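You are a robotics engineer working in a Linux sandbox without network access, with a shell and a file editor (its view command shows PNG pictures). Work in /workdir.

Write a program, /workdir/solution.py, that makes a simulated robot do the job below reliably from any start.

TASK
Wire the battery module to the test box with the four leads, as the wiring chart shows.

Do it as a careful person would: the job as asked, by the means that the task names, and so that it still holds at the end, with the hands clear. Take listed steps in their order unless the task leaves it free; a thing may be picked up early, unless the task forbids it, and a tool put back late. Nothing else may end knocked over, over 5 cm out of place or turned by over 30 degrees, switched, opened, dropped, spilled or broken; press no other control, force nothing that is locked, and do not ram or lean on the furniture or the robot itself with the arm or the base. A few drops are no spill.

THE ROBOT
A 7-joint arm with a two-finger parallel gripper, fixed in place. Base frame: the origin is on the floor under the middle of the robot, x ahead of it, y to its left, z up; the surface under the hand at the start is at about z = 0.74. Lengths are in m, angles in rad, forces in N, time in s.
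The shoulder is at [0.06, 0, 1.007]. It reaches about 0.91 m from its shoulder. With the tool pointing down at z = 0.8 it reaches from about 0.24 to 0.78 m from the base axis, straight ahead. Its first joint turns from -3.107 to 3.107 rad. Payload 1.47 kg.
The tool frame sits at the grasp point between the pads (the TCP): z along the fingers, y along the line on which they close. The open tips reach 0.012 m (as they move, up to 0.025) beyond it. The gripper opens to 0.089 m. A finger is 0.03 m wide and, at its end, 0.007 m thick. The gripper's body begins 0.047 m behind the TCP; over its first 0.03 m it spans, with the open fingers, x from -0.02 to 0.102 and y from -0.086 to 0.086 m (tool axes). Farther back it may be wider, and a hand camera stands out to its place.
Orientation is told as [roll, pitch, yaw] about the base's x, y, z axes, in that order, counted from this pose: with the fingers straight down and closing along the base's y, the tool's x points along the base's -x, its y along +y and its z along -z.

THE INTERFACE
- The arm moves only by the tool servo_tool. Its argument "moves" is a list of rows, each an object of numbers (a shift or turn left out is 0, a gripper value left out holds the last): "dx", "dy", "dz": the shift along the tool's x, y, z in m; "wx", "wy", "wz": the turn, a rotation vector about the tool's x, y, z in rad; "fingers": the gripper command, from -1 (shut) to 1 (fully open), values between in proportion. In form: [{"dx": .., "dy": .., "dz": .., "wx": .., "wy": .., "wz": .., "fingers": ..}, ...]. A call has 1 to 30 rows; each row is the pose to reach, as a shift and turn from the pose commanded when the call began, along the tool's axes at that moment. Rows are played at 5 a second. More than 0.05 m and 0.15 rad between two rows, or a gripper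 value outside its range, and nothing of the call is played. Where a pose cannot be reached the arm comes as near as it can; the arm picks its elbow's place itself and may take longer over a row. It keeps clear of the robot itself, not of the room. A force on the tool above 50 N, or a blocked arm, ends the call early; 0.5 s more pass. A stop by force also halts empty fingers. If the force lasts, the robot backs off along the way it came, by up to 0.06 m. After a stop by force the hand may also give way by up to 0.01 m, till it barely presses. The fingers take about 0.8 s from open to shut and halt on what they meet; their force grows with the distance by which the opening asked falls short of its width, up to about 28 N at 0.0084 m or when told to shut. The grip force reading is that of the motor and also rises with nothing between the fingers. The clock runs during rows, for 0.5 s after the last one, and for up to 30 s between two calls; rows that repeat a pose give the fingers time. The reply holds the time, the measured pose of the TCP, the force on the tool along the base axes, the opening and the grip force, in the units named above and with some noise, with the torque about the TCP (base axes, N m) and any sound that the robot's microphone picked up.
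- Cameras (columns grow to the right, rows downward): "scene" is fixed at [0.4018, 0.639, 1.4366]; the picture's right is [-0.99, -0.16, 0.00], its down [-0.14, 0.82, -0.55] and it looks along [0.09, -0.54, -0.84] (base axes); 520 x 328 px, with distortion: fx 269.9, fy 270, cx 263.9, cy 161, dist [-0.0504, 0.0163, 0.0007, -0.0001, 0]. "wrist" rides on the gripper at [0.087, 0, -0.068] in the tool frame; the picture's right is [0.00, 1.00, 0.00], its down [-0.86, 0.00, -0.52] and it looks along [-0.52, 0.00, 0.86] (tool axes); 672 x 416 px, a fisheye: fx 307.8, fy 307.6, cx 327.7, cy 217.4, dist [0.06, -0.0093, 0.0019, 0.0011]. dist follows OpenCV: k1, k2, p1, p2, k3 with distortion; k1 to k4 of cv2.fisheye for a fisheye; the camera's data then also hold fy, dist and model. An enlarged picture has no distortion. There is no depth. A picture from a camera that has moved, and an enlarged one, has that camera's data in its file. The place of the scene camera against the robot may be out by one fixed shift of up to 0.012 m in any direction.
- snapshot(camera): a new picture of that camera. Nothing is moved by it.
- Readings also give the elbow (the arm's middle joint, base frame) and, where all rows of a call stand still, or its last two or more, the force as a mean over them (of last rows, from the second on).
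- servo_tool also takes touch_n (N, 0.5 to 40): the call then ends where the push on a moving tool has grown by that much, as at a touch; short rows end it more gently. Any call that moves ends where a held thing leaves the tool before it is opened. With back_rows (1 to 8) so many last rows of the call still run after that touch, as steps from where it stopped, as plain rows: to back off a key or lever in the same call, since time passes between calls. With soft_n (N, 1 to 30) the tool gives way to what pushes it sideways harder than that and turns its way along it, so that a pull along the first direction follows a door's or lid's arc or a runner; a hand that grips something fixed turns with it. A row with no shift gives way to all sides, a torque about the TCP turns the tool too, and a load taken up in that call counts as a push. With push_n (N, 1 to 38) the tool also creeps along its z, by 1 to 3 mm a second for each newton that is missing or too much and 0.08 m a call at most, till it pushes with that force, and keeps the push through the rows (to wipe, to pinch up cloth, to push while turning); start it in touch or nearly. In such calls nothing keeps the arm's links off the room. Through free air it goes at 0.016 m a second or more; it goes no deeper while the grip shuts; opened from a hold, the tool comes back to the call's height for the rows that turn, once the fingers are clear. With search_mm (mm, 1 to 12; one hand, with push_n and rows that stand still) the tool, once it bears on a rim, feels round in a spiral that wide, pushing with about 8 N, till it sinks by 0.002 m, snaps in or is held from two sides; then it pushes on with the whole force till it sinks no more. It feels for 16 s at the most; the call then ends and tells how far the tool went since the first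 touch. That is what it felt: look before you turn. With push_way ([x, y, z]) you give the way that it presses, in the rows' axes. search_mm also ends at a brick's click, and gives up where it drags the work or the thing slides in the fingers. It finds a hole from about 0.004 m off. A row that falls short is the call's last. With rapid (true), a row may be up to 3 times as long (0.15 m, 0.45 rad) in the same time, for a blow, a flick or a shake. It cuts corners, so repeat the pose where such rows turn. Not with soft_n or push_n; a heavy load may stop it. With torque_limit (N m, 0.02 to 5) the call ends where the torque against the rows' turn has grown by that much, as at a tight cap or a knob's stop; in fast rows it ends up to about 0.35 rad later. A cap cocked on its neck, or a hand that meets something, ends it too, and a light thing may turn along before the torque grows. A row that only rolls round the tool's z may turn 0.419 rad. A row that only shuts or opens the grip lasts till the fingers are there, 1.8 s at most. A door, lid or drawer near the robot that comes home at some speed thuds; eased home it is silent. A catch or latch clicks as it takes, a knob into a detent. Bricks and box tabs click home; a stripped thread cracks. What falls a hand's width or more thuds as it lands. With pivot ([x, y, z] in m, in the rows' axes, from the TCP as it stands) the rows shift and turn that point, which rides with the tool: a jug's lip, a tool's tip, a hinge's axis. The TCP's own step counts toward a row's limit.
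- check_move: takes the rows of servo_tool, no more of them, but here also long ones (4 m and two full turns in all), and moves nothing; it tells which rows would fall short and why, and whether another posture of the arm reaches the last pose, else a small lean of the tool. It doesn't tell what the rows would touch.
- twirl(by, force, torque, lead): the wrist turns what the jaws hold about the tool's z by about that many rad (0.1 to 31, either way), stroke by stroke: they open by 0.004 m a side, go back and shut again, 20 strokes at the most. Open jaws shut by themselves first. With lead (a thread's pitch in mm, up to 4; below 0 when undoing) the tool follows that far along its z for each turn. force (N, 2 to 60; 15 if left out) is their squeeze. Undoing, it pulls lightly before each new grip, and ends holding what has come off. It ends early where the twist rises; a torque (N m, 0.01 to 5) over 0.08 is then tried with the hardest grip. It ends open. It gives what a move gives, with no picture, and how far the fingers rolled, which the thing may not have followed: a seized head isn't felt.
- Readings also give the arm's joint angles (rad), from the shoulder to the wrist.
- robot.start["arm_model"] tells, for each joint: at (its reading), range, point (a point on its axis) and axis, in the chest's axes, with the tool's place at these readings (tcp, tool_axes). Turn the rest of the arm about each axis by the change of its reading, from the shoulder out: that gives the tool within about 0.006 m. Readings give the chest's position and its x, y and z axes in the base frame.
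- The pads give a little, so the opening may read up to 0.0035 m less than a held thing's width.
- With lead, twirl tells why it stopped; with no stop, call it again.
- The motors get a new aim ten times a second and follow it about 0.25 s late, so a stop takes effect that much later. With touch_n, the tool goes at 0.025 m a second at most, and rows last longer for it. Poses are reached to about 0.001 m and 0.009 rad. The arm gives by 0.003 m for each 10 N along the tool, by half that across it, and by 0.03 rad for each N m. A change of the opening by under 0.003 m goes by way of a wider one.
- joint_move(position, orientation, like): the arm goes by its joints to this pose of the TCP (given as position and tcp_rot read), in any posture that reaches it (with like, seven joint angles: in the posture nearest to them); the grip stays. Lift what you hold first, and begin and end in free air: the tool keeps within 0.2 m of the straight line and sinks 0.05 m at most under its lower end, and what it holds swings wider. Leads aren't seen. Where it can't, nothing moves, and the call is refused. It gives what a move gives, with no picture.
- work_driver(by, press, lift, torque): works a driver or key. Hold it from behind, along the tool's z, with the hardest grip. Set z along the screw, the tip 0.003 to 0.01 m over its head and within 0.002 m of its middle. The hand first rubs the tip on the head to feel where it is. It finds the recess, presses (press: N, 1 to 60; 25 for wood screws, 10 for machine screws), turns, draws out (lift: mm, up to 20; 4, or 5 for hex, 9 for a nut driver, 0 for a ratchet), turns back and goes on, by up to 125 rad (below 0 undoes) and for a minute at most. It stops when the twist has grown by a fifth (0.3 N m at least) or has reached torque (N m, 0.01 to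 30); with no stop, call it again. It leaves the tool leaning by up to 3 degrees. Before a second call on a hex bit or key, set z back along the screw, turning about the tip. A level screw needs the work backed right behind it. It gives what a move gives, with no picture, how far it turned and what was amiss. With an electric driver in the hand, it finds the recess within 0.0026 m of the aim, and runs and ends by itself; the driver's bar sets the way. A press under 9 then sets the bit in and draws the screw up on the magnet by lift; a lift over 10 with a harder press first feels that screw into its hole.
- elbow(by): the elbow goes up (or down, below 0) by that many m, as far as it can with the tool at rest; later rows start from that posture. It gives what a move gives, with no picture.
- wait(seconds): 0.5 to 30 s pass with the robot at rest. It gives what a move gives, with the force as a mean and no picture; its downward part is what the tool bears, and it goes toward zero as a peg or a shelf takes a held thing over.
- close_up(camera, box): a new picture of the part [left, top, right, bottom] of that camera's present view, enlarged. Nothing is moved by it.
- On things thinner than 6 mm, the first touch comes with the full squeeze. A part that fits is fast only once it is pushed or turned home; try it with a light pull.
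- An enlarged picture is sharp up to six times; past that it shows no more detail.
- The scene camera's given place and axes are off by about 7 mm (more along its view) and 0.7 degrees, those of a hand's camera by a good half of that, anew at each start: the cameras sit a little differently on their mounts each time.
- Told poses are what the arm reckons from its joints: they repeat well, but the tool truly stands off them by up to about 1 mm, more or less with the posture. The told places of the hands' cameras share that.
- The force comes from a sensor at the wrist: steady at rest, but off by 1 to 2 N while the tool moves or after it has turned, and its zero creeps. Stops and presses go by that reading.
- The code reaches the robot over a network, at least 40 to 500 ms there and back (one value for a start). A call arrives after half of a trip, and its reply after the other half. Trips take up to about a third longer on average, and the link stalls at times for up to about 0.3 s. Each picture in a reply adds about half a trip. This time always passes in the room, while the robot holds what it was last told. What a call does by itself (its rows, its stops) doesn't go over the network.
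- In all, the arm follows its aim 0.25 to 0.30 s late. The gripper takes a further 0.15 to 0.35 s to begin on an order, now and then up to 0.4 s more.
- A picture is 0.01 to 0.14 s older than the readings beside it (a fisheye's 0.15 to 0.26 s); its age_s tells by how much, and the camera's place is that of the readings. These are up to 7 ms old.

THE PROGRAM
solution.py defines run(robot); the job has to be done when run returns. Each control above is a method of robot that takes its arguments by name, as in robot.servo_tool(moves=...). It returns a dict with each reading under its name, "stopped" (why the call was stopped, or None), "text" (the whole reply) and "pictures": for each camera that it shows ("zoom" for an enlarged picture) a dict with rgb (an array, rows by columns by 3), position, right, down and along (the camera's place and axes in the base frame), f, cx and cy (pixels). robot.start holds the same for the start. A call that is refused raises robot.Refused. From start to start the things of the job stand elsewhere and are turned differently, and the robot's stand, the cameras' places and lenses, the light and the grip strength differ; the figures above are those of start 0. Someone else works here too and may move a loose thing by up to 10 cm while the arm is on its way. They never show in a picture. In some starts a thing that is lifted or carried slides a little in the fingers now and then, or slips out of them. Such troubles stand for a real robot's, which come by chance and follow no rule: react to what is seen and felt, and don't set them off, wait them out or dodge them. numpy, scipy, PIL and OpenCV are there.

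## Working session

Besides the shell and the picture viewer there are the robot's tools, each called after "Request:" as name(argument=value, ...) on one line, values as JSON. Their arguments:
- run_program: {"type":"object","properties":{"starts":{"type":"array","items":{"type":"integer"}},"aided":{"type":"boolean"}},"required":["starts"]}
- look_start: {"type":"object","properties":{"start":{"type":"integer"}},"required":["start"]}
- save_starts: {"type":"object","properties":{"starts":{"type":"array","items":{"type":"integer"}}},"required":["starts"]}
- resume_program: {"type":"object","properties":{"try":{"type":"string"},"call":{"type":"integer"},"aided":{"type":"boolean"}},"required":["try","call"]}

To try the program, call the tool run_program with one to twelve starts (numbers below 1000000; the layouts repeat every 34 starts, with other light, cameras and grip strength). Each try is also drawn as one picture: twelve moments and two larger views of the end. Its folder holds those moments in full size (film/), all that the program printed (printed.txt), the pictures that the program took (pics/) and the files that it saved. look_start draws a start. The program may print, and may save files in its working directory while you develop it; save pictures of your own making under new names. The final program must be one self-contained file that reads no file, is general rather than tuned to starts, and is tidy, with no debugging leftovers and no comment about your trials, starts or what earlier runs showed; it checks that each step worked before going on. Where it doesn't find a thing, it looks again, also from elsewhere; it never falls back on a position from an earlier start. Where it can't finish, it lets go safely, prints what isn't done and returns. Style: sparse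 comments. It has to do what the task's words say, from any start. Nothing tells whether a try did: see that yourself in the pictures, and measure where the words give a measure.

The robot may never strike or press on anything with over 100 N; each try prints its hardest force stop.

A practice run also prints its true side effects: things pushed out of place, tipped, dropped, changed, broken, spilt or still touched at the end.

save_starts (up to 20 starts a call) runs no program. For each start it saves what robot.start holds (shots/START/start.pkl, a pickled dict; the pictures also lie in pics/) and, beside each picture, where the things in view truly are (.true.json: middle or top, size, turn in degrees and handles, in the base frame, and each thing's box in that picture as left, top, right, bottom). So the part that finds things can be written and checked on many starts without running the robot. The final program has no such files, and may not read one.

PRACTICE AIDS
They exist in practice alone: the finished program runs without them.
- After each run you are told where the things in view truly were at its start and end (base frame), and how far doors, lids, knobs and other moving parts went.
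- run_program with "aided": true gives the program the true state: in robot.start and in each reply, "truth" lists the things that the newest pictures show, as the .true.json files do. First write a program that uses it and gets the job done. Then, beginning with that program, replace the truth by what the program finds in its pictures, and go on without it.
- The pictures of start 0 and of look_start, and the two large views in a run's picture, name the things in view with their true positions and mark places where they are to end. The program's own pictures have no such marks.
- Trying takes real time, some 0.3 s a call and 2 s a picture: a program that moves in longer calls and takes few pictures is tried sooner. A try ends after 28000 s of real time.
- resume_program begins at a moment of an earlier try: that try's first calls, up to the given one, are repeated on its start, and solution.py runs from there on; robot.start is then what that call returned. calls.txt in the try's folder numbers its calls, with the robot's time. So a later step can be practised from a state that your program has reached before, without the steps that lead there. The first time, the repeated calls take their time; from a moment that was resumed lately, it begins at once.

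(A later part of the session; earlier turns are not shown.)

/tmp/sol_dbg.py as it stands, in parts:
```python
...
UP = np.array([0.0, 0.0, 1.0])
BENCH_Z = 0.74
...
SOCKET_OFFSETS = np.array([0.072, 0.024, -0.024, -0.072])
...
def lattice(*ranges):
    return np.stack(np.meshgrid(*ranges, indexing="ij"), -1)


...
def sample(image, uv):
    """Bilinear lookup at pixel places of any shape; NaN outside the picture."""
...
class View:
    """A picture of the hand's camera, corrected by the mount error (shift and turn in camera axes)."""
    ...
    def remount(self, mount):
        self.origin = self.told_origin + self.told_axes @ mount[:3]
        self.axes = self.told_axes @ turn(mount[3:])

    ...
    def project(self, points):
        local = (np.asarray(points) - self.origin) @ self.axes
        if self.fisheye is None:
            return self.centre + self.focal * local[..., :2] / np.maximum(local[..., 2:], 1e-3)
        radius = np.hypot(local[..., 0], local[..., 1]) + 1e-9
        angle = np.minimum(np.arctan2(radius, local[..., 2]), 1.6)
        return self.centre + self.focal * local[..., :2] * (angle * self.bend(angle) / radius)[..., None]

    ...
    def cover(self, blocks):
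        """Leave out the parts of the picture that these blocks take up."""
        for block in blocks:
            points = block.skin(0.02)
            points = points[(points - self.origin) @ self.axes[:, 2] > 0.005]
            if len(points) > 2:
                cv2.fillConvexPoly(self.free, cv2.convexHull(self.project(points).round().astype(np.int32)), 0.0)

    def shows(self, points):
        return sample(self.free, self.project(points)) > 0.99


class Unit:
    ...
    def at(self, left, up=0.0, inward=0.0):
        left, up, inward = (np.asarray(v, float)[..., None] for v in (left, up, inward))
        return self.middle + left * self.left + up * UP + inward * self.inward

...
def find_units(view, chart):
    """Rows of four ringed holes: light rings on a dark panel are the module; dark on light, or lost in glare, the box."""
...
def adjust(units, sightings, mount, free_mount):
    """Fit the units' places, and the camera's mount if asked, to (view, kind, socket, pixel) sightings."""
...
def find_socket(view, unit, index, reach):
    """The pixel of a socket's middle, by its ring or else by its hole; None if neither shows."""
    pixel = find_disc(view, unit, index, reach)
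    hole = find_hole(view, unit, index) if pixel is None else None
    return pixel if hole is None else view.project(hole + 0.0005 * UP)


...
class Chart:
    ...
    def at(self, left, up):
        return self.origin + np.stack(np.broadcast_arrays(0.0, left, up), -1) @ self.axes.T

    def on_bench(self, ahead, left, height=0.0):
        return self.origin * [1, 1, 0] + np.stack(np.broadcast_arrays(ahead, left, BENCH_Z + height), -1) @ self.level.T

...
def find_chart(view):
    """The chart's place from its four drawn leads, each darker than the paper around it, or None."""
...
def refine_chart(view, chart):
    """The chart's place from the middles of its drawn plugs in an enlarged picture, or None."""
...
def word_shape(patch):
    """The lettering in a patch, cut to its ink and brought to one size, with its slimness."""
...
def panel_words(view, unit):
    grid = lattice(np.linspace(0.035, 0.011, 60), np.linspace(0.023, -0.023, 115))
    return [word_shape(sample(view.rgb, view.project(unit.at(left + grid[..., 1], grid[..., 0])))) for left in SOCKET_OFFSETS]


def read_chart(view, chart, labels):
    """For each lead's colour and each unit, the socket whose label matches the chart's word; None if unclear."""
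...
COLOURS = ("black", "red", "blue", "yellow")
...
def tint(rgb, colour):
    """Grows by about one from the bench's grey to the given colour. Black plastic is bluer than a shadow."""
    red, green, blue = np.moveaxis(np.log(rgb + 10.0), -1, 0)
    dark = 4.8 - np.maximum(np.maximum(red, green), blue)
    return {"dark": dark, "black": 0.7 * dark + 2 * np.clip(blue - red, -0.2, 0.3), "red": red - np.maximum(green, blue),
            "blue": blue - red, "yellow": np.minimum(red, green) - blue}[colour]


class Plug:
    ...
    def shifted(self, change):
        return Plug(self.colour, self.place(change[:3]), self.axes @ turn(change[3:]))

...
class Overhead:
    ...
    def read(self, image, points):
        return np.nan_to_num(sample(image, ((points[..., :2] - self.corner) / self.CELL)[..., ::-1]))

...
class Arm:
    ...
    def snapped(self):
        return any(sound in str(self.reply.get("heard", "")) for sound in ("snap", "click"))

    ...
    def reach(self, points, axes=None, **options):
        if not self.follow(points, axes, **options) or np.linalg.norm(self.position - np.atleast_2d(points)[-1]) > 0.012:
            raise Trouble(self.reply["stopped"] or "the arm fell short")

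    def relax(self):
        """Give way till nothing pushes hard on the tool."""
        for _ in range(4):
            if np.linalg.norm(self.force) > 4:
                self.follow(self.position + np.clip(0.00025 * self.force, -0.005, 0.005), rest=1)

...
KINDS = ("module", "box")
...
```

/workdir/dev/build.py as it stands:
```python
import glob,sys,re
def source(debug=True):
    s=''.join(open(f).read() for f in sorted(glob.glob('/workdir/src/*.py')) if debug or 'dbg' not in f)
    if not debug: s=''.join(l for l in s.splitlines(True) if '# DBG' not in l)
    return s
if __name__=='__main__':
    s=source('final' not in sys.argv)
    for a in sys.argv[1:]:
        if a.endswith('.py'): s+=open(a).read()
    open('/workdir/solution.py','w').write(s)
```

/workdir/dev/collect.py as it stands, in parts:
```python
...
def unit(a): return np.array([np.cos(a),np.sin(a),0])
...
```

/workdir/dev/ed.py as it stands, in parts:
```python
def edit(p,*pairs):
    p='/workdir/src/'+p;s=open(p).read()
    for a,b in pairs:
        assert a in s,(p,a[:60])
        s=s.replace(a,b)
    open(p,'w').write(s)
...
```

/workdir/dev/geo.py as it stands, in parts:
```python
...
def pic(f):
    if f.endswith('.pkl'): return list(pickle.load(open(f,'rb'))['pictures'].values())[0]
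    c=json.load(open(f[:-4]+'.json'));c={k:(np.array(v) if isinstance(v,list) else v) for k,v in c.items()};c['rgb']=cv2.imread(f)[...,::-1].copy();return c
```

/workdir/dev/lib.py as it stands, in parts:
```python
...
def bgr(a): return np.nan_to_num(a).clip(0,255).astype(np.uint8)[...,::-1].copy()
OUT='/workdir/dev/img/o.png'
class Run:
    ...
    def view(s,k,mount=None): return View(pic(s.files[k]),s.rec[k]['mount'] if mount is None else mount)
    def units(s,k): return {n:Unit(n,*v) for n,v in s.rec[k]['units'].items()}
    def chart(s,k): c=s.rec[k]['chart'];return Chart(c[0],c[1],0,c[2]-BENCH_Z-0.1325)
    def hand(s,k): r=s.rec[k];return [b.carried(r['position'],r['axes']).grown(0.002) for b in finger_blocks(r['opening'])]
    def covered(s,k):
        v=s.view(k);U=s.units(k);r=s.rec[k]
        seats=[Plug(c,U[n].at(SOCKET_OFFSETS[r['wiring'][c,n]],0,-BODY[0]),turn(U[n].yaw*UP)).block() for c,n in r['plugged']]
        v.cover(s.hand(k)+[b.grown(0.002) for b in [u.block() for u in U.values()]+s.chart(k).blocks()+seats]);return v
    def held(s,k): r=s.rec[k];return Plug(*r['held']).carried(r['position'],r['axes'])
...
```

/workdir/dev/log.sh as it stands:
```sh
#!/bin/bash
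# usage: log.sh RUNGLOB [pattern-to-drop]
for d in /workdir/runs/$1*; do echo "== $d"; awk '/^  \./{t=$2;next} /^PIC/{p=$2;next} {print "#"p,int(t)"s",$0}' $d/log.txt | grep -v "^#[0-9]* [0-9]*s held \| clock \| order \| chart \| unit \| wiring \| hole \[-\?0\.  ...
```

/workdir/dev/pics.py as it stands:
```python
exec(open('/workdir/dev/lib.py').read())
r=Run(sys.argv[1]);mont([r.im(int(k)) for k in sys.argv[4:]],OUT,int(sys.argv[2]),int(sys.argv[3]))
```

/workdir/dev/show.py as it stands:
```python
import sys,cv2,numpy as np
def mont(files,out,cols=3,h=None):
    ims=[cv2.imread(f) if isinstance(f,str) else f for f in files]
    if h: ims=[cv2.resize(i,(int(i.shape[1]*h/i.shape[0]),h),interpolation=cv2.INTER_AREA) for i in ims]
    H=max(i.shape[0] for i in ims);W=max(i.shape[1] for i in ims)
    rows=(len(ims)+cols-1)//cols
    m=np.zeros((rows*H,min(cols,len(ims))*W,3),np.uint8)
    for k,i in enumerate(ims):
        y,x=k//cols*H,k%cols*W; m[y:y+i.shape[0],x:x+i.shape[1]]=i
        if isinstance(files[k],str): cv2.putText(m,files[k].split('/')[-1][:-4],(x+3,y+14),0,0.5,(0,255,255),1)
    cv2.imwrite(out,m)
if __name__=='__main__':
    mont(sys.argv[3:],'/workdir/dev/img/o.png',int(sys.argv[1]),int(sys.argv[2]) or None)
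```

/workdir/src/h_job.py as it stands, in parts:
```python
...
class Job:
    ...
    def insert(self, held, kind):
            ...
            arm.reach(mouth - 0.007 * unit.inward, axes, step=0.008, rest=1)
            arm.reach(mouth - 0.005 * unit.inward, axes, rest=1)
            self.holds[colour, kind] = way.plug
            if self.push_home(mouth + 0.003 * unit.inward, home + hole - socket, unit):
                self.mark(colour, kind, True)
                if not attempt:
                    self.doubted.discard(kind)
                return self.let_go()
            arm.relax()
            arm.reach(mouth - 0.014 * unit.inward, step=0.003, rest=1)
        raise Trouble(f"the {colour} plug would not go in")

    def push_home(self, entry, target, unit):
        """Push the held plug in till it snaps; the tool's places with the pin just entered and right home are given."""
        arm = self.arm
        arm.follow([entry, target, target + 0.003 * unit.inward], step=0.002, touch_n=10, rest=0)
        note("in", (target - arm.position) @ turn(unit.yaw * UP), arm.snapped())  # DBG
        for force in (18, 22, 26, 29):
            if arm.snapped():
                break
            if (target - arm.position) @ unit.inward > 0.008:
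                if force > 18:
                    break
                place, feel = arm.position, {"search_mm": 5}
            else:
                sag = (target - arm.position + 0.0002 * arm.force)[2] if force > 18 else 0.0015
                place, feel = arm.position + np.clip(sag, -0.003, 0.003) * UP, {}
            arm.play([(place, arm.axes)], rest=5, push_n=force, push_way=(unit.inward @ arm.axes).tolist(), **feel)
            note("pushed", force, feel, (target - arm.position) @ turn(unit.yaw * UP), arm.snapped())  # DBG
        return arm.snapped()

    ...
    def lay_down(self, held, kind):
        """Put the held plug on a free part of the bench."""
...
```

```bash
cd /workdir && cat > /tmp/e.py <<'EOF'
exec(open('/workdir/dev/ed.py').read())
edit('h_job.py',
('''            arm.relax()
            arm.reach(mouth - 0.014 * unit.inward, step=0.003, rest=1)
''','''            slid = (arm.position - home) @ unit.inward
            arm.relax()
            arm.reach(mouth - 0.014 * unit.inward, step=0.003, rest=1)
            if slid > 0.006:
                arm.reach(arm.position - 0.02 * unit.inward + 0.04 * UP)
                return self.lay_down(held.shifted([-slid, 0, 0, 0, 0, 0]), kind)
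'''),
('''            if arm.snapped():
                break
            if (target - arm.position) @ unit.inward > 0.008:
''','''            short = (target - arm.position) @ unit.inward
            if arm.snapped() or short < -0.004:
                break
            if short > 0.008:
'''))
EOF
python3 /tmp/e.py; W=200 dev/log.sh 021_start142 " scan\| trace " | sed -n '/^#25/,/^#42/p'; grep -n "^held\|^PIC" runs/021_start142/log.txt | sed -n '30,52p' | cut -c1-200; python3 dev/pics.py 021_start142 4 400 27 28 29 32 33 34 37 38
```

```text
#25 303s FETCH black pinch [.669 .3408 .7426] .2941 (.0,.0,.0,.0,.024,.0) .4324
#25 335s LANE black [.5251 -.1999] [-.007 1. 0.]
#26 420s CHOICE black box [.5733 -.1133 .7523] (.0,.08,.0,.008,.024,.0) .1 True
#27 430s grasp [.5768 -.1141 .7506] -82.28 ((.0,.18,.0,.008,.024,.0),.0,True)
#28 451s lay (array([ .5506,-.0250, .7465 ]),(-.3453),(-.9598))
#30 472s panel box [-.001 -.001 0.] .8449
#31 472s check red box [-.0001 -.0001 -.0001] .9767 False
#31 472s CHOICE black box [.5451 -.0257 .7518] (.0,.18,.0,.008,.024,.0) 0 True
#32 490s grasp [.5477 -.0259 .7505] -19.5 ((.0,.18,.0,.008,.024,.0),.0,True)
#33 510s lay (array([ 5.5075e-01,-1.5491e-05, 7.4650e-01]),(-.3000),(-1.0738))
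#35 529s panel box [-.001 -.001 0.] .8392
#36 529s check red box [-0. .0002 -0.] .9884 False
#36 529s CHOICE black box [.5489 .0037 .7522] (.0,.08,.0,.008,.024,.0) .1 True
#37 546s grasp [.5526 .0023 .7504] -31.16 ((.0,.18,.0,.008,.024,.0),.0,True)
#38 567s lay (array([ 5.5075e-01,-1.5491e-05, 7.4650e-01]),(-.3000),(-1.0497))
#40 586s panel box [0. -.001 0.] .8343
#41 586s check red box [.0003 -0. -.0001] .9767 False
#41 586s CHOICE black box [.5497 0. .7505] (.0,.18,.0,.008,.024,.0) 0 True
#42 605s grasp [.5497 .0002 .7493] -27.87 ((.0,.18,.0,.008,.024,.0),.0,True)
195:PIC 27
205:PIC 28
206:held black [-0.0071 0. 0.0198] 0.0129 change [0. -0.0003 -0.0035 -0.0099 0.3039 0.0001] 0.6591 [0.53, 0.66, 0.67, 0.67, 0.52]
214:PIC 29
219:PIC 30
221:PIC 31
227:PIC 32
237:PIC 33
238:held black [-0.0088 0. 0.0192] 0.0143 change [-0.0007 0.0008 -0.003 0.4125 0.2926 0.0206] 0.8214 [0.82]
246:PIC 34
251:PIC 35
253:PIC 36
259:PIC 37
269:PIC 38
270:held black [-0.0084 -0. 0.0208] 0.0132 change [-0. 0.0006 -0.0034 0.027 0.2935 0.0499] 0.881 [0.64, 0.88, 0.48, 0.71, 0.67]
278:PIC 39
283:PIC 40
285:PIC 41
291:PIC 42
301:PIC 43
302:held black [-0.0098 0. 0.0211] 0.0132 change [-0.0004 -0.0001 0.0015 0.0704 0.0307 -0.0067] 0.5926 [0.59, 0.64, 0.5, 0.69, 0.66]
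320:PIC 44
327:PIC 45
```

View /workdir/dev/img/o.png

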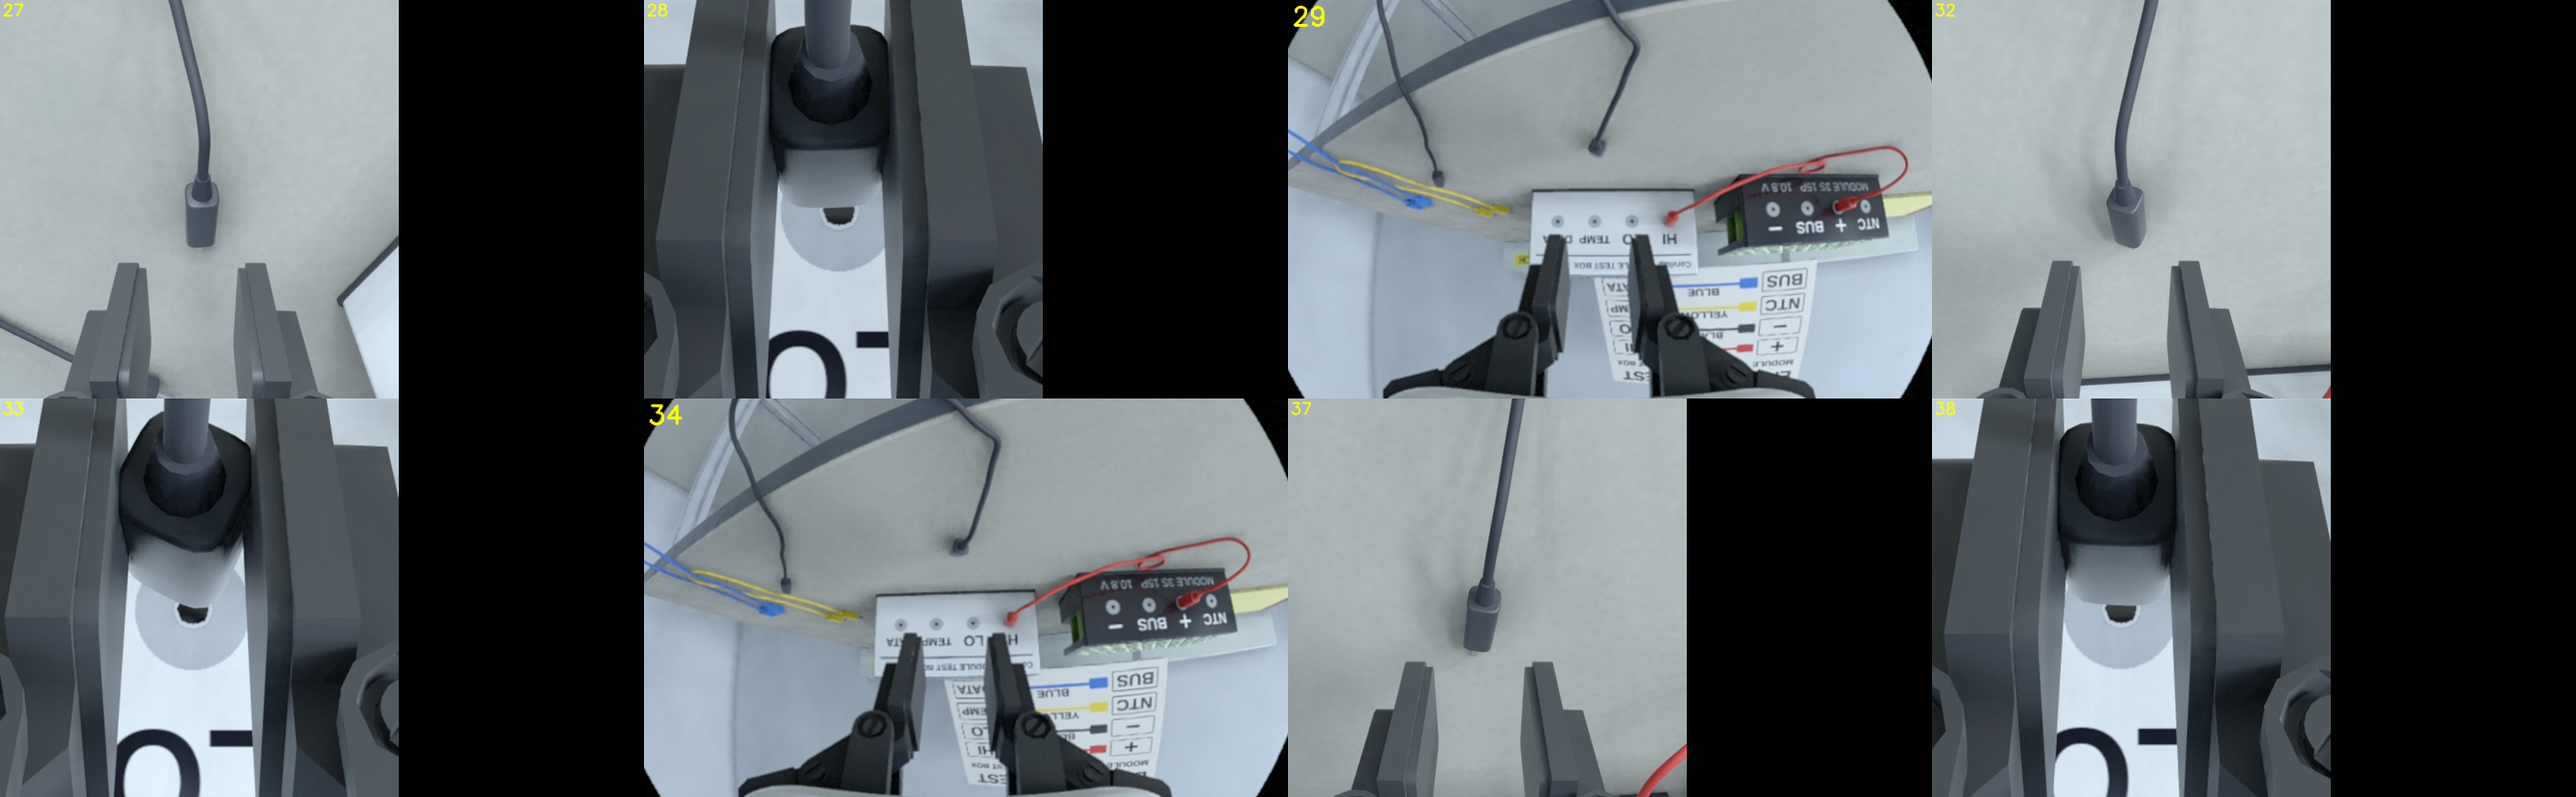

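```bash
cd /workdir && cat > dev/t_glare2.py <<'EOF'
exec(open('/workdir/dev/lib.py').read())
def vw(r,k,gain,mount=np.zeros(6)):
    p=dict(pic(r.files[k]));p['rgb']=np.clip(p['rgb']*gain,0,255).astype(np.uint8);return View(p,mount)
for d in sorted(glob.glob('/workdir/runs/021_*')+glob.glob('/workdir/runs/020_*')):
    r=Run(d);n=next((k for k,x in enumerate(r.rec) if x['wiring']),10);s=f"med {np.median(r.view(2).rgb):.0f} {np.median(r.view(1).rgb):.0f} {np.median(r.view(4).rgb):.0f} {np.median(r.view(7).rgb):.0f}"
    if r.view(3).fisheye is not None: continue
    for gain in (0.6,1,1.25,1.5):
        v=vw(r,0,gain);v.cover(r.hand(0));c=find_chart(v);cv=vw(r,1,gain);c=c and refine_chart(cv,c)
        if not c: s+=' | nochart';continue
        U=find_units(vw(r,2,gain),c);S=[];faces={}
        for k in range(3,9):
            v=vw(r,k,gain);u=min(U.values(),key=lambda u:np.linalg.norm(v.project(u.middle)-v.size/2))
            px=[find_socket(v,u,i,0.004 if u.kind in faces else 0.012) for i in range(4)];faces.setdefault(u.kind,v)
            fresh=[(v,u.kind,i,p) for i,p in enumerate(px) if p is not None]
            if len(fresh)>2: adjust([u],fresh,np.zeros(6),False)
            S+=fresh
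        m,e=adjust(list(U.values()),S,np.zeros(6),True)
        for f in faces.values(): f.remount(m)
        L={k:panel_words(faces[k],u) for k,u in U.items()}
        if any(w is None for ws in L.values() for w in ws): w='nolabel'
        else:
            cv.remount(m);c=refine_chart(cv,c) or c;w=read_chart(cv,c,L);w=w and ''.join(str(w[a,b]) for a in COLOURS for b in KINDS)
        s+=f" | {len(S)} e{e*1000:.2f} dm{np.abs(m-r.rec[n]['mount'])[:3].max()*1000:.1f} {w}"
    print(os.path.basename(d),s)
EOF
python3 dev/t_glare2.py
```

```text
020_start104 med 105 128 83 97 | 24 e0.14 dm0.0 31102302 | 24 e0.14 dm0.0 31102302 | 24 e0.14 dm0.0 31102302 | 24 e0.14 dm0.0 31102302
020_start105 med 121 135 125 141 | 23 e0.10 dm0.0 31102302 | 23 e0.10 dm0.0 31102302 | 23 e0.10 dm0.0 31102302 | 23 e0.10 dm0.0 31102302
020_start106 med 107 124 98 94 | 24 e0.09 dm0.0 31102302 | 24 e0.09 dm0.0 31102302 | 24 e0.09 dm0.0 31102302 | 24 e0.09 dm0.0 31102302
020_start108 med 143 168 133 161 | 24 e0.09 dm0.0 31102302 | 24 e0.09 dm0.0 31102302 | 24 e0.09 dm0.0 31102302 | 24 e0.10 dm0.2 31102302
020_start111 med 99 119 107 121 | 23 e0.16 dm0.0 31102302 | 23 e0.16 dm0.0 31102302 | 23 e0.16 dm0.0 31102302 | 23 e0.16 dm0.0 31102302
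020_start112 med 117 134 106 100 | 24 e0.10 dm0.0 31102302 | 24 e0.10 dm0.0 31102302 | 24 e0.10 dm0.0 31102302 | 24 e0.10 dm0.0 31102302
020_start113 med 122 142 117 88 | 24 e0.09 dm0.0 31102302 | 24 e0.09 dm0.0 31102302 | 24 e0.09 dm0.0 31102302 | 24 e0.09 dm0.0 31102302
020_start114 med 139 170 131 110 | 24 e0.09 dm0.0 31102302 | 24 e0.09 dm0.0 31102302 | 24 e0.09 dm0.0 31102302 | 24 e0.09 dm0.0 31102302
020_start115 med 119 163 115 161 | 24 e0.09 dm0.0 31102302 | 24 e0.09 dm0.0 31102302 | 24 e0.09 dm0.0 31102302 | 24 e0.09 dm0.0 31102302
020_start117 med 109 143 126 140 | 24 e0.11 dm0.0 31102302 | 24 e0.11 dm0.0 31102302 | 24 e0.11 dm0.0 31102302 | 24 e0.12 dm0.1 31102302
020_start118 med 120 143 120 121 | 24 e0.13 dm0.0 31102302 | 24 e0.13 dm0.0 31102302 | 24 e0.13 dm0.0 None | 24 e0.13 dm0.0 31102302
021_start107 med 216 252 242 253 | 24 e0.10 dm3.1 31102302 | 24 e0.10 dm3.1 31102302 | 24 e0.10 dm3.0 None | 24 e0.10 dm3.0 None
021_start119 med 100 127 91 93 | 24 e0.08 dm0.0 31102302 | 24 e0.08 dm0.0 31102302 | 24 e0.08 dm0.0 31102302 | 24 e0.08 dm0.0 31102302
021_start120 med 119 143 107 90 | 24 e0.10 dm0.0 31102302 | 24 e0.10 dm0.0 31102302 | 24 e0.10 dm0.0 31102302 | 24 e0.10 dm0.0 31102302
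021_start121 med 122 144 106 105 | 23 e0.09 dm0.1 31102302 | 23 e0.09 dm0.1 31102302 | 23 e0.09 dm0.1 31102302 | 23 e0.09 dm0.1 31102302
021_start124 med 133 166 129 113 | 24 e0.08 dm0.2 nolabel | 24 e0.08 dm0.2 nolabel | 24 e0.08 dm0.2 nolabel | 24 e0.08 dm0.2 nolabel
021_start125 med 93 106 83 85 | 24 e0.19 dm0.0 31102302 | 24 e0.19 dm0.0 31102302 | 24 e0.19 dm0.0 31102302 | 24 e0.19 dm0.0 31102302
021_start127 med 141 163 121 106 | 24 e0.05 dm0.0 31102302 | 24 e0.05 dm0.0 31102302 | 24 e0.05 dm0.0 31102302 | 24 e0.05 dm0.0 31102302
021_start129 med 107 141 111 98 | 24 e0.09 dm0.1 31102302 | 24 e0.09 dm0.1 31102302 | 24 e0.09 dm0.1 31102302 | 24 e0.09 dm0.1 31102302
021_start133 med 92 118 84 132 | 24 e0.10 dm0.0 31102302 | 24 e0.10 dm0.0 31102302 | 24 e0.10 dm0.0 31102302 | 24 e0.10 dm0.0 31102302
021_start140 med 119 159 135 153 | 24 e0.10 dm0.0 31102302 | 24 e0.10 dm0.0 31102302 | 24 e0.10 dm0.0 31102302 | 24 e0.11 dm0.0 31102302
021_start149 med 109 141 105 91 | 24 e0.14 dm0.0 31102302 | 24 e0.14 dm0.0 31102302 | 24 e0.14 dm0.0 31102302 | 24 e0.14 dm0.0 31102302
```

```bash
cd /workdir && ls shots | wc -l; python3 - <<'EOF'
import glob,cv2,numpy as np,os
rows={}
for d in glob.glob('shots/*')+glob.glob('runs/*'):
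    w=glob.glob(d+'/pics/000*wrist.png');s=glob.glob(d+'/pics/000*scene.png')
    if w and s:
        n=os.path.basename(d).split('start')[-1]
        a=cv2.imread(w[0]);b=cv2.imread(s[0]);rows[n]=(np.median(a),np.median(b),a[100:300,200:470].reshape(-1,3).mean(0).round())
o=sorted(rows.items(),key=lambda x:x[1][0])
print(len(o));print(' '.join(f"{n}:{v[0]:.0f}/{v[1]:.0f}" for n,v in o))
EOF
python3 dev/pics.py 021_start107 2 500 0 1 2 4
```

```text
34
82
67:85/131 41:88/104 133:90/111 1:93/150 125:93/113 0:94/105 15:94/121 54:94/120 119:94/143 111:96/114 3:98/90 33:99/129 35:100/139 7:101/125 16:101/120 102:101/125 30:102/118 121:102/119 94:103/99 63:103/109 129:103/111 31:104/114 106:104/110 113:105/123 8:106/112 28:106/126 149:106/129 55:106/113 36:107/140 19:108/147 18:108/136 112:109/136 117:109/132 23:110/129 27:110/107 32:110/115 4:110/115 118:111/118 2:112/113 29:112/121 26:113/127 14:113/120 76:114/127 20:115/133 140:115/127 104:115/96 70:115/123 42:116/136 142:117/123 62:117/121 120:117/142 21:118/125 96:119/117 25:120/113 89:120/153 115:121/152 88:122/141 69:123/129 105:124/122 24:125/141 98:126/107 48:126/132 13:127/118 17:128/140 11:128/129 108:128/148 82:128/135 58:128/133 9:129/138 127:129/138 50:130/131 5:131/155 84:131/132 124:131/173 6:132/130 12:133/179 97:137/153 22:140/141 114:140/154 100:141/133 10:159/149 107:216/133
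```

View /workdir/dev/img/o.png

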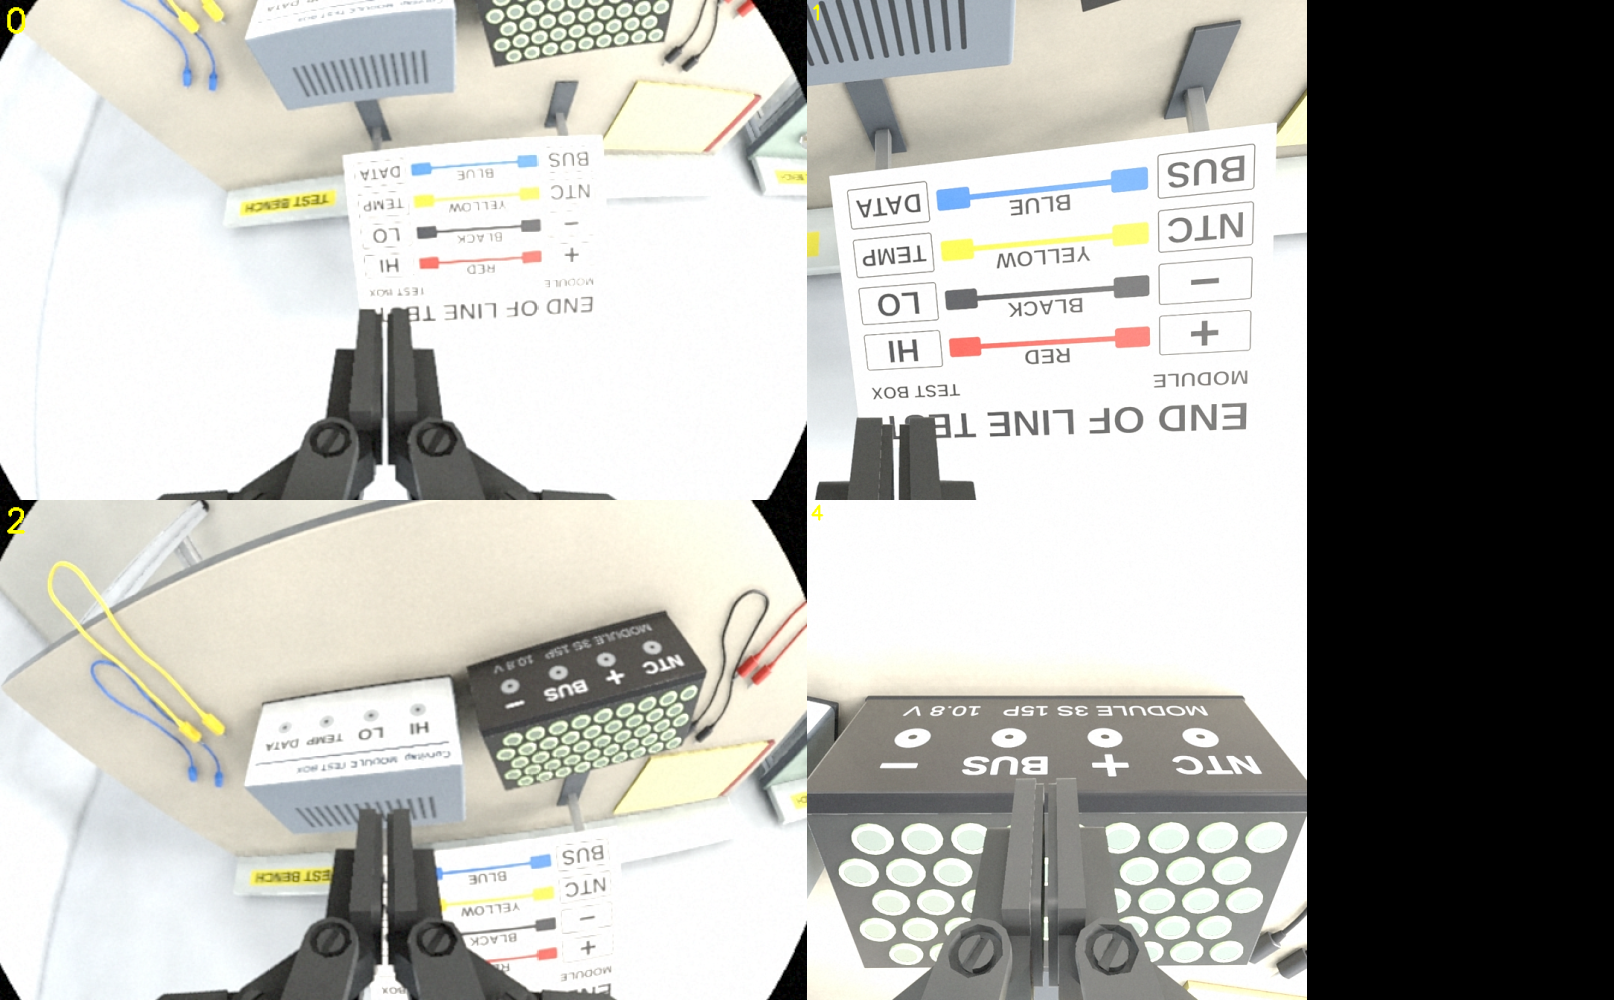

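```bash
cd /workdir && cat dev/t_det.py | head -20; python3 dev/t_det.py 021_start107 2 12 | cut -c1-200
```

```text
exec(open('/workdir/dev/lib.py').read())
r=Run(sys.argv[1]);ims=[]
for k in map(int,sys.argv[2:]):
    v=r.covered(k);t=time.time();o=Overhead(v,r.chart(k));t1=time.time();P=o.plugs();t2=time.time()
    print(k,f'{t1-t:.1f} {t2-t1:.1f}',*[f"{p.colour}{p.centre.round(3)} {np.degrees(p.yaw):.0f} t{p.trust:.1f} q{p.quality:.2f};" for p in P])
    im=r.im(k,1)
    for p in P: outline(im,v,p)
    m=bgr(o.rgb)//2;m[~o.known]//=3
    for c,col in zip(COLOURS,((255,255,255),(0,0,255),(255,80,0),(0,255,255))): m=np.maximum(m,(o.maps[c][...,None]*col).astype(np.uint8))
    m=m[::-1,::-1];f=min(330/m.shape[0],400/m.shape[1])
    ims+=[cv2.resize(im,None,fx=330/im.shape[0],fy=330/im.shape[0],interpolation=cv2.INTER_AREA),cv2.resize(m,None,fx=f,fy=f,interpolation=cv2.INTER_AREA)]
mont(ims,OUT,4)
2 0.2 4.2 yellow[ 0.565 -0.366  0.747] 177 t4.3 q0.99; yellow[ 0.562 -0.322  0.746] -2 t4.3 q1.00; black[0.672 0.024 0.746] -80 t3.7 q0.66; black[0.617 0.286 0.747] 91 t3.6 q0.71; black[0.668 0.305 0.
12 0.1 2.2 yellow[ 0.565 -0.325  0.746] 1 t4.3 q0.99; black[ 0.637 -0.187  0.746] 85 t3.3 q0.66;
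```

```bash
cd /workdir && sed -e "s/for d in sorted(.*/for d in ['\/workdir\/runs\/020_start118','\/workdir\/runs\/021_start107']:/" -e "s/(0.6,1,1.25,1.5)/(1,1.25)/" dev/t_glare2.py > /tmp/g.py && V=1 python3 /tmp/g.py | grep "order\|start\|chart"
```

```text
chart [0.842 -0.048 -0.025] 1.278
chart fit [0.8477 -0.048 -0.0046 -0.0016] 8 0.4192
chart fit [0.8424 -0.0494 0.0023 -0.0021] 8 0.5617
order (2, 3, 0, 1) -3.985 -2.67
order (2, 0, 3, 1) 0.181 0.8006
order (3, 2, 1, 0) 0.2016 0.9304
chart [0.842 -0.05 -0.] 1.3
chart fit [0.8472 -0.0481 -0.0057 -0.0014] 8 0.4309
chart fit [0.8427 -0.0494 0.0018 -0.0023] 8 0.5967
order (2, 3, 0, 1) -3.999 -2.678
order (2, 0, 3, 1) 1.323 1.949
020_start118 med 120 143 120 121 | 24 e0.13 dm0.0 31102302 | 24 e0.13 dm0.0 None
chart [0.84 -0.008 -0.] 0.9306
chart fit [0.8417 -0.007 0.0078 -0.] 8 0.4452
chart fit [0.8448 -0.0014 0.0053 -0.0012] 8 0.4855
order (2, 3, 0, 1) -2.895 -2.112
order (2, 0, 3, 1) 0.3917 0.8941
order (3, 2, 1, 0) 0.1516 0.881
chart [0.84 -0.008 -0.] 0.7335
chart fit [0.842 -0.0071 0.0098 -0.] 8 0.4898
chart fit [0.8448 -0.0016 0.0051 -0.0011] 8 0.3877
order (2, 3, 0, 1) -2.196 -1.736
021_start107 med 216 252 242 253 | 24 e0.10 dm3.1 31102302 | 24 e0.10 dm3.0 None
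```

View /workdir/dev/img/o.png

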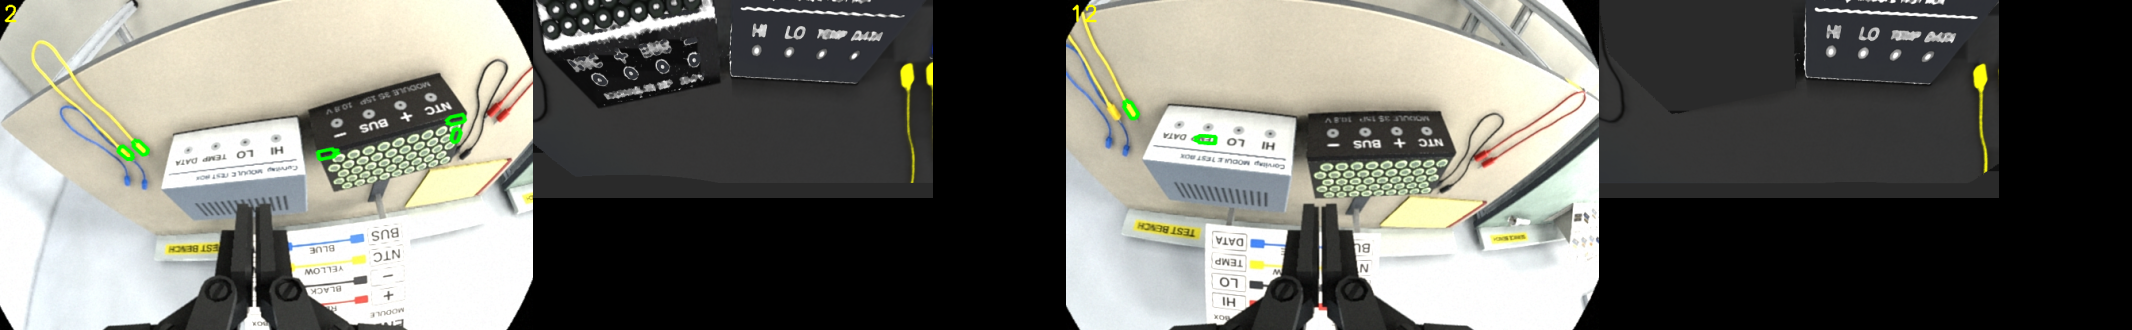

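```bash
cd /workdir && grep -h "^order" runs/02*/log.txt runs/019*/log.txt | awk '{print $2 $3 $4 $5, $6, $7}' | sort | awk '{k=$1; v[k]=v[k]" "substr($2,1,5)"/"substr($3,1,4)} END{for(k in v) print k, v[k]}'; cat > /tmp/w.py <<'EOF'
exec(open('/workdir/dev/lib.py').read())
ims=[]
for n,gain in (('020_start118',1.25),('020_start118',1),('021_start107',1),('021_start124',1)):
    r=Run(n);m=next((k for k,x in enumerate(r.rec) if x['wiring']),5);U=r.units(m);u=U['module']
    for k in (3,6):
        p=dict(pic(r.files[k]));p['rgb']=np.clip(p['rgb']*gain,0,255).astype(np.uint8);v=View(p,r.rec[m]['mount'])
        u=min(U.values(),key=lambda u:np.linalg.norm(v.project(u.middle)-v.size/2))
        grid = lattice(np.linspace(0.035, 0.011, 60), np.linspace(0.023, -0.023, 115))
        P=[sample(v.rgb, v.project(u.at(left + grid[..., 1], grid[..., 0]))) for left in SOCKET_OFFSETS]
        W=[word_shape(x) for x in P]
        ims.append(np.vstack([np.hstack([bgr(x) for x in P]),np.hstack([cv2.resize(bgr(np.dstack([255*w[0]]*3)),(115,40)) if w else np.zeros((40,115,3),np.uint8) for w in W])]))
mont(ims,'/workdir/dev/img/o1.png',2)
EOF
python3 /tmp/w.py
```

```text
(3,2,1,0)  0.113/0.89 0.122/0.90 0.134/0.92 0.137/0.89 0.139/0.90 0.141/0.88 0.147/0.89 0.149/0.87 0.153/0.88 0.154/0.90 0.154/0.88 0.155/0.90 0.158/0.89 0.160/0.89 0.164/0.89 0.167/0.90 0.168/0.89 0.171/0.87 0.172/0.89 0.172/0.89 0.174/0.87 0.177/0.87 0.177/0.88 0.178/0.91 0.180/0.90 0.184/0.90 0.185/0.89 0.192/0.91 0.196/0.93 0.201/0.93 0.202/0.93 0.217/0.92 0.217/0.91 0.220/0.92 0.488/0.87
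(2,0,3,1)  0.178/0.80 0.181/0.80 0.182/0.79 0.185/0.80 0.185/0.78 0.197/0.78 0.198/0.79 0.201/0.81 0.203/0.86 0.203/0.82 0.207/0.81 0.208/0.79 0.215/0.79 0.220/0.79 0.228/0.83 0.234/0.79 0.234/0.84 0.235/0.84 0.238/0.83 0.245/0.83 0.251/0.83 0.260/0.78 0.261/0.85 0.269/0.86 0.271/0.87 0.272/0.85 0.286/0.88 0.289/0.88 0.289/0.87 0.291/0.83 0.293/0.83 0.296/0.81 0.328/0.82 0.344/0.84 0.559/0.90
(2,3,0,1)  -3.55/-2.4 -3.64/-2.4 -3.65/-2.4 -3.67/-2.5 -3.67/-2.4 -3.69/-2.5 -3.70/-2.5 -3.72/-2.5 -3.72/-2.5 -3.72/-2.5 -3.73/-2.5 -3.73/-2.5 -3.74/-2.5 -3.76/-2.5 -3.87/-2.5 -3.89/-2.5 -3.89/-2.6 -3.93/-2.6 -3.98/-2.6 -3.98/-2.6 -3.99/-2.6 -4.00/-2.6 -4.01/-2.6 -4.02/-2.6 -4.09/-2.7 -4.09/-2.7 -4.16/-2.7 -4.24/-2.7 -4.26/-2.8 -4.31/-2.8 -4.39/-2.8 -4.41/-2.9 -4.45/-2.9 -5.15/-3.3 -5.24/-3.3
```

View /workdir/dev/img/o1.png

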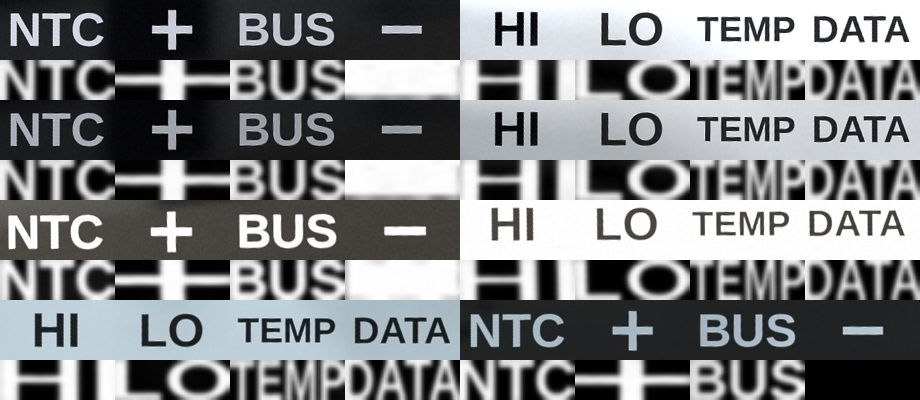

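```bash
cd /workdir && cat > /tmp/w.py <<'EOF'
exec(open('/workdir/dev/lib.py').read())
r=Run('021_start107');ims=[]
for k in (0,1,2,3,4,5,12):
    v=r.view(k);print(k,v.rgb.shape,np.percentile(v.rgb.reshape(-1,3),[5,50,75],axis=0).ravel())
for k,box in ((2,(560,60,672,200)),(1,(0,0,1,1)),(4,(0,0,1,1))):
    v=r.view(k)
v=r.view(2);c=v.rgb[60:210,560:672];ims.append(cv2.resize(bgr(c),None,fx=4,fy=4,interpolation=cv2.INTER_NEAREST))
g=np.median(v.rgb[60:120,400:560].reshape(-1,3),0);print(g)
n=cv2.GaussianBlur(c,(0,0),0.7)/g*110
for name in ('blue','dark'):
    t=tint(n,name);ims.append(cv2.resize(bgr(np.dstack([128+t*(500 if name=='blue' else 100)]*3)),None,fx=4,fy=4,interpolation=cv2.INTER_NEAREST))
m=tint(n,'dark')>0.8;print(np.percentile(tint(n,'blue')[m],[5,25,50,75,95]),np.percentile(tint(n,'dark')[m],[5,25,50,75,95]))
v=r.view(4);h,w=v.rgb.shape[:2];c=v.rgb[int(.8*h):,int(.85*w):];ims.append(cv2.resize(bgr(c),None,fx=3,fy=3));print(c.shape,c[int(c.shape[0]*.62),int(c.shape[1]*.8)])
mont(ims,OUT,4)
EOF
python3 /tmp/w.py
```

```text
0 (416, 672, 3) [ 54.  55.  50. 253. 253. 252. 255. 255. 255.]
1 (672, 672, 3) [ 63.  64.  62. 252. 252. 252. 255. 255. 255.]
2 (416, 672, 3) [ 46.  45.  42. 227. 221. 200. 252. 251. 244.]
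3 (672, 672, 3) [ 50.  50.  47. 210. 210. 189. 254. 253. 232.]
4 (672, 672, 3) [ 65.    66.15  66.   249.   251.   228.   255.   255.   254.  ]
5 (672, 672, 3) [ 63.  65.  66. 139. 137. 130. 254. 254. 251.]
12 (416, 672, 3) [ 40.  40.  37. 216. 211. 190. 248. 245. 232.]
[222. 212. 187.]
[-0.0489  0.0067  0.0389  0.1076  0.2446] [0.8221 0.9297 1.0649 1.1054 2.4056]
(135, 101, 3) [65. 62. 58.]
```

View /workdir/dev/img/o.png

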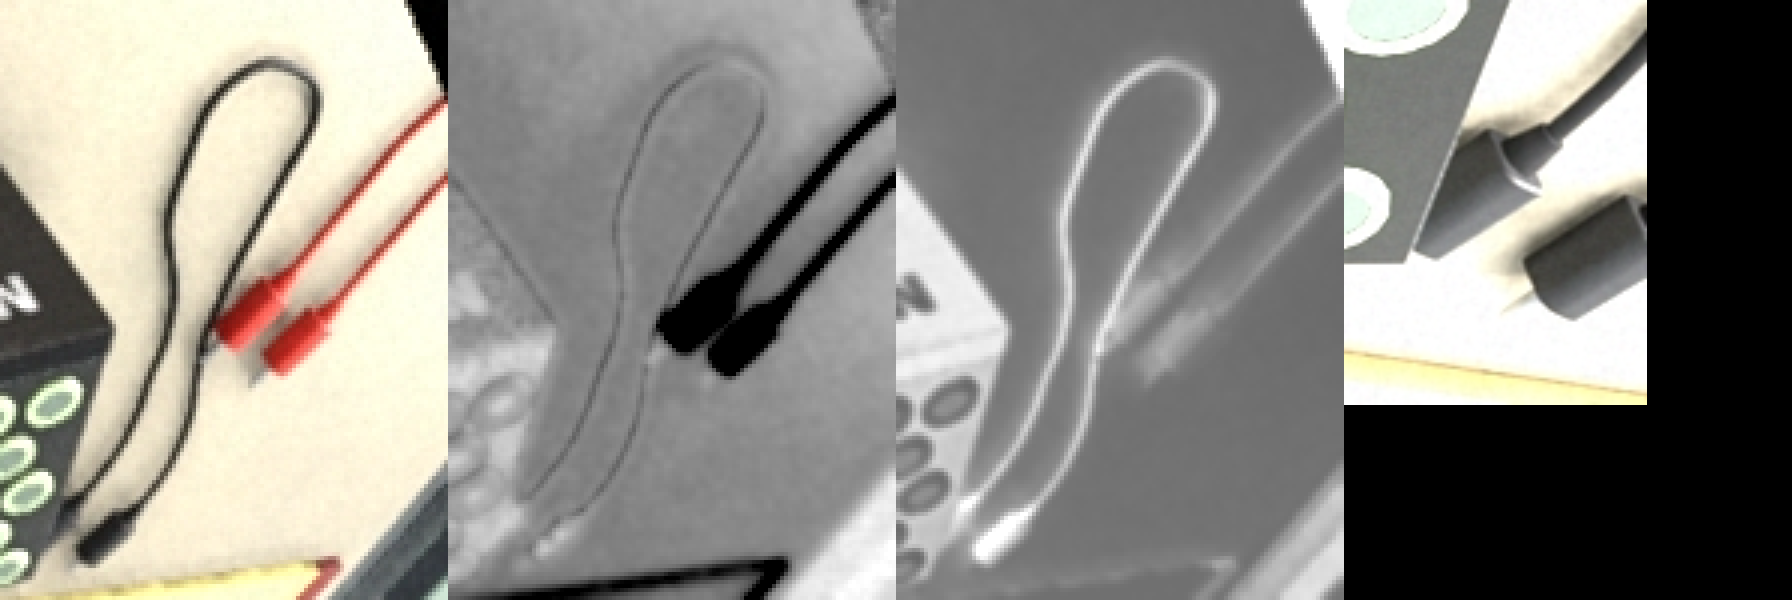

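```bash
cd /workdir && cat > /tmp/w.py <<'EOF'
exec(open('/workdir/dev/lib.py').read())
for d in sorted(glob.glob('/workdir/runs/02*')+glob.glob('/workdir/runs/019*')):
    r=Run(d);ks=[];p=None
    for l in open(d+'/log.txt'):
        if l.startswith('PIC'): p=int(l.split()[1])
        if l.startswith('scan'): ks.append(p)
    G=[]
    for k in ks[:14]:
        v=r.covered(k);pts=r.chart(k).on_bench(*np.moveaxis(lattice(np.arange(-0.45,0.05,0.01),np.arange(-0.6,0.6,0.01)),-1,0))
        ok=v.shows(pts)&(np.linalg.norm(pts-v.origin,axis=-1)<max(1.6*(v.origin[2]-BENCH_Z),0.27))
        if ok.sum()>5: G.append(np.median(sample(v.rgb,v.project(pts[ok])),0).max())
    if G: print(os.path.basename(d)[9:],f"{min(G):.0f}-{max(G):.0f}",end='; ')
EOF
python3 /tmp/w.py; cat dev/t_reg.py
```

```text
100 126-188; 69 107-173; 70 105-177; 76 88-118; 82 107-179; 84 112-200; 88 104-180; 89 108-183; 94 93-162; 96 105-167; 97 138-190; 98 104-172; 102 79-136; 104 77-135; 105 106-178; 106 94-131; 108 121-163; 111 96-185; 112 92-133; 113 97-143; 114 99-164; 115 112-182; 117 100-177; 118 104-166; 119 96-134; 120 105-147; 121 81-149; 124 115-156; 125 79-100; 127 122-172; 129 101-150; 133 85-148; 140 112-175; 142 112-186; 149 92-130; exec(open('/workdir/dev/lib.py').read())
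import re
from multiprocessing import Pool
def scans(run):
    k=None
    for l in open(glob.glob(f'/workdir/runs/{run}')[0]+'/log.txt'):
        if l.startswith('PIC'): k=int(l.split()[1])
        if l.startswith('scan'): yield run,k,[(m[0],np.array(m[1].split(),float),float(m[3])) for m in re.findall(r'(\w+)\[([^\]]*)\] (-?\d+) t([\d.]+)',l)]
def one(a):
    run,k,old=a;r=Run(run);o=Overhead(r.covered(k),r.chart(k))
    if only: o.maps={c:o.maps[c] for c in only}
    done={c for c in COLOURS if all((c,n) in r.rec[k]['plugged'] for n in KINDS)}
    new=[(p.colour,p.centre[:2],p.trust) for p in o.plugs() if p.colour not in done];old=[x for x in old if not only or x[0] in only]
    f=lambda A,B:[f'{c}{p.round(3)}t{t:.1f}' for c,p,t in A if t>3.8 and not any(c==d and np.linalg.norm(p-q)<0.008 and u>3.8 for d,q,u in B)]
    lost,won=f(old,new),f(new,old)
    return f'{run} #{k} lost {lost} won {won}' if lost or won else ''
only=os.environ.get('C','').split()
if __name__=='__main__':
    J=[x for run in sys.argv[1:] for x in scans(run)]
    with Pool(2) as p: print(len(J),*[x for x in p.map(one,J) if x],sep='\n')
```

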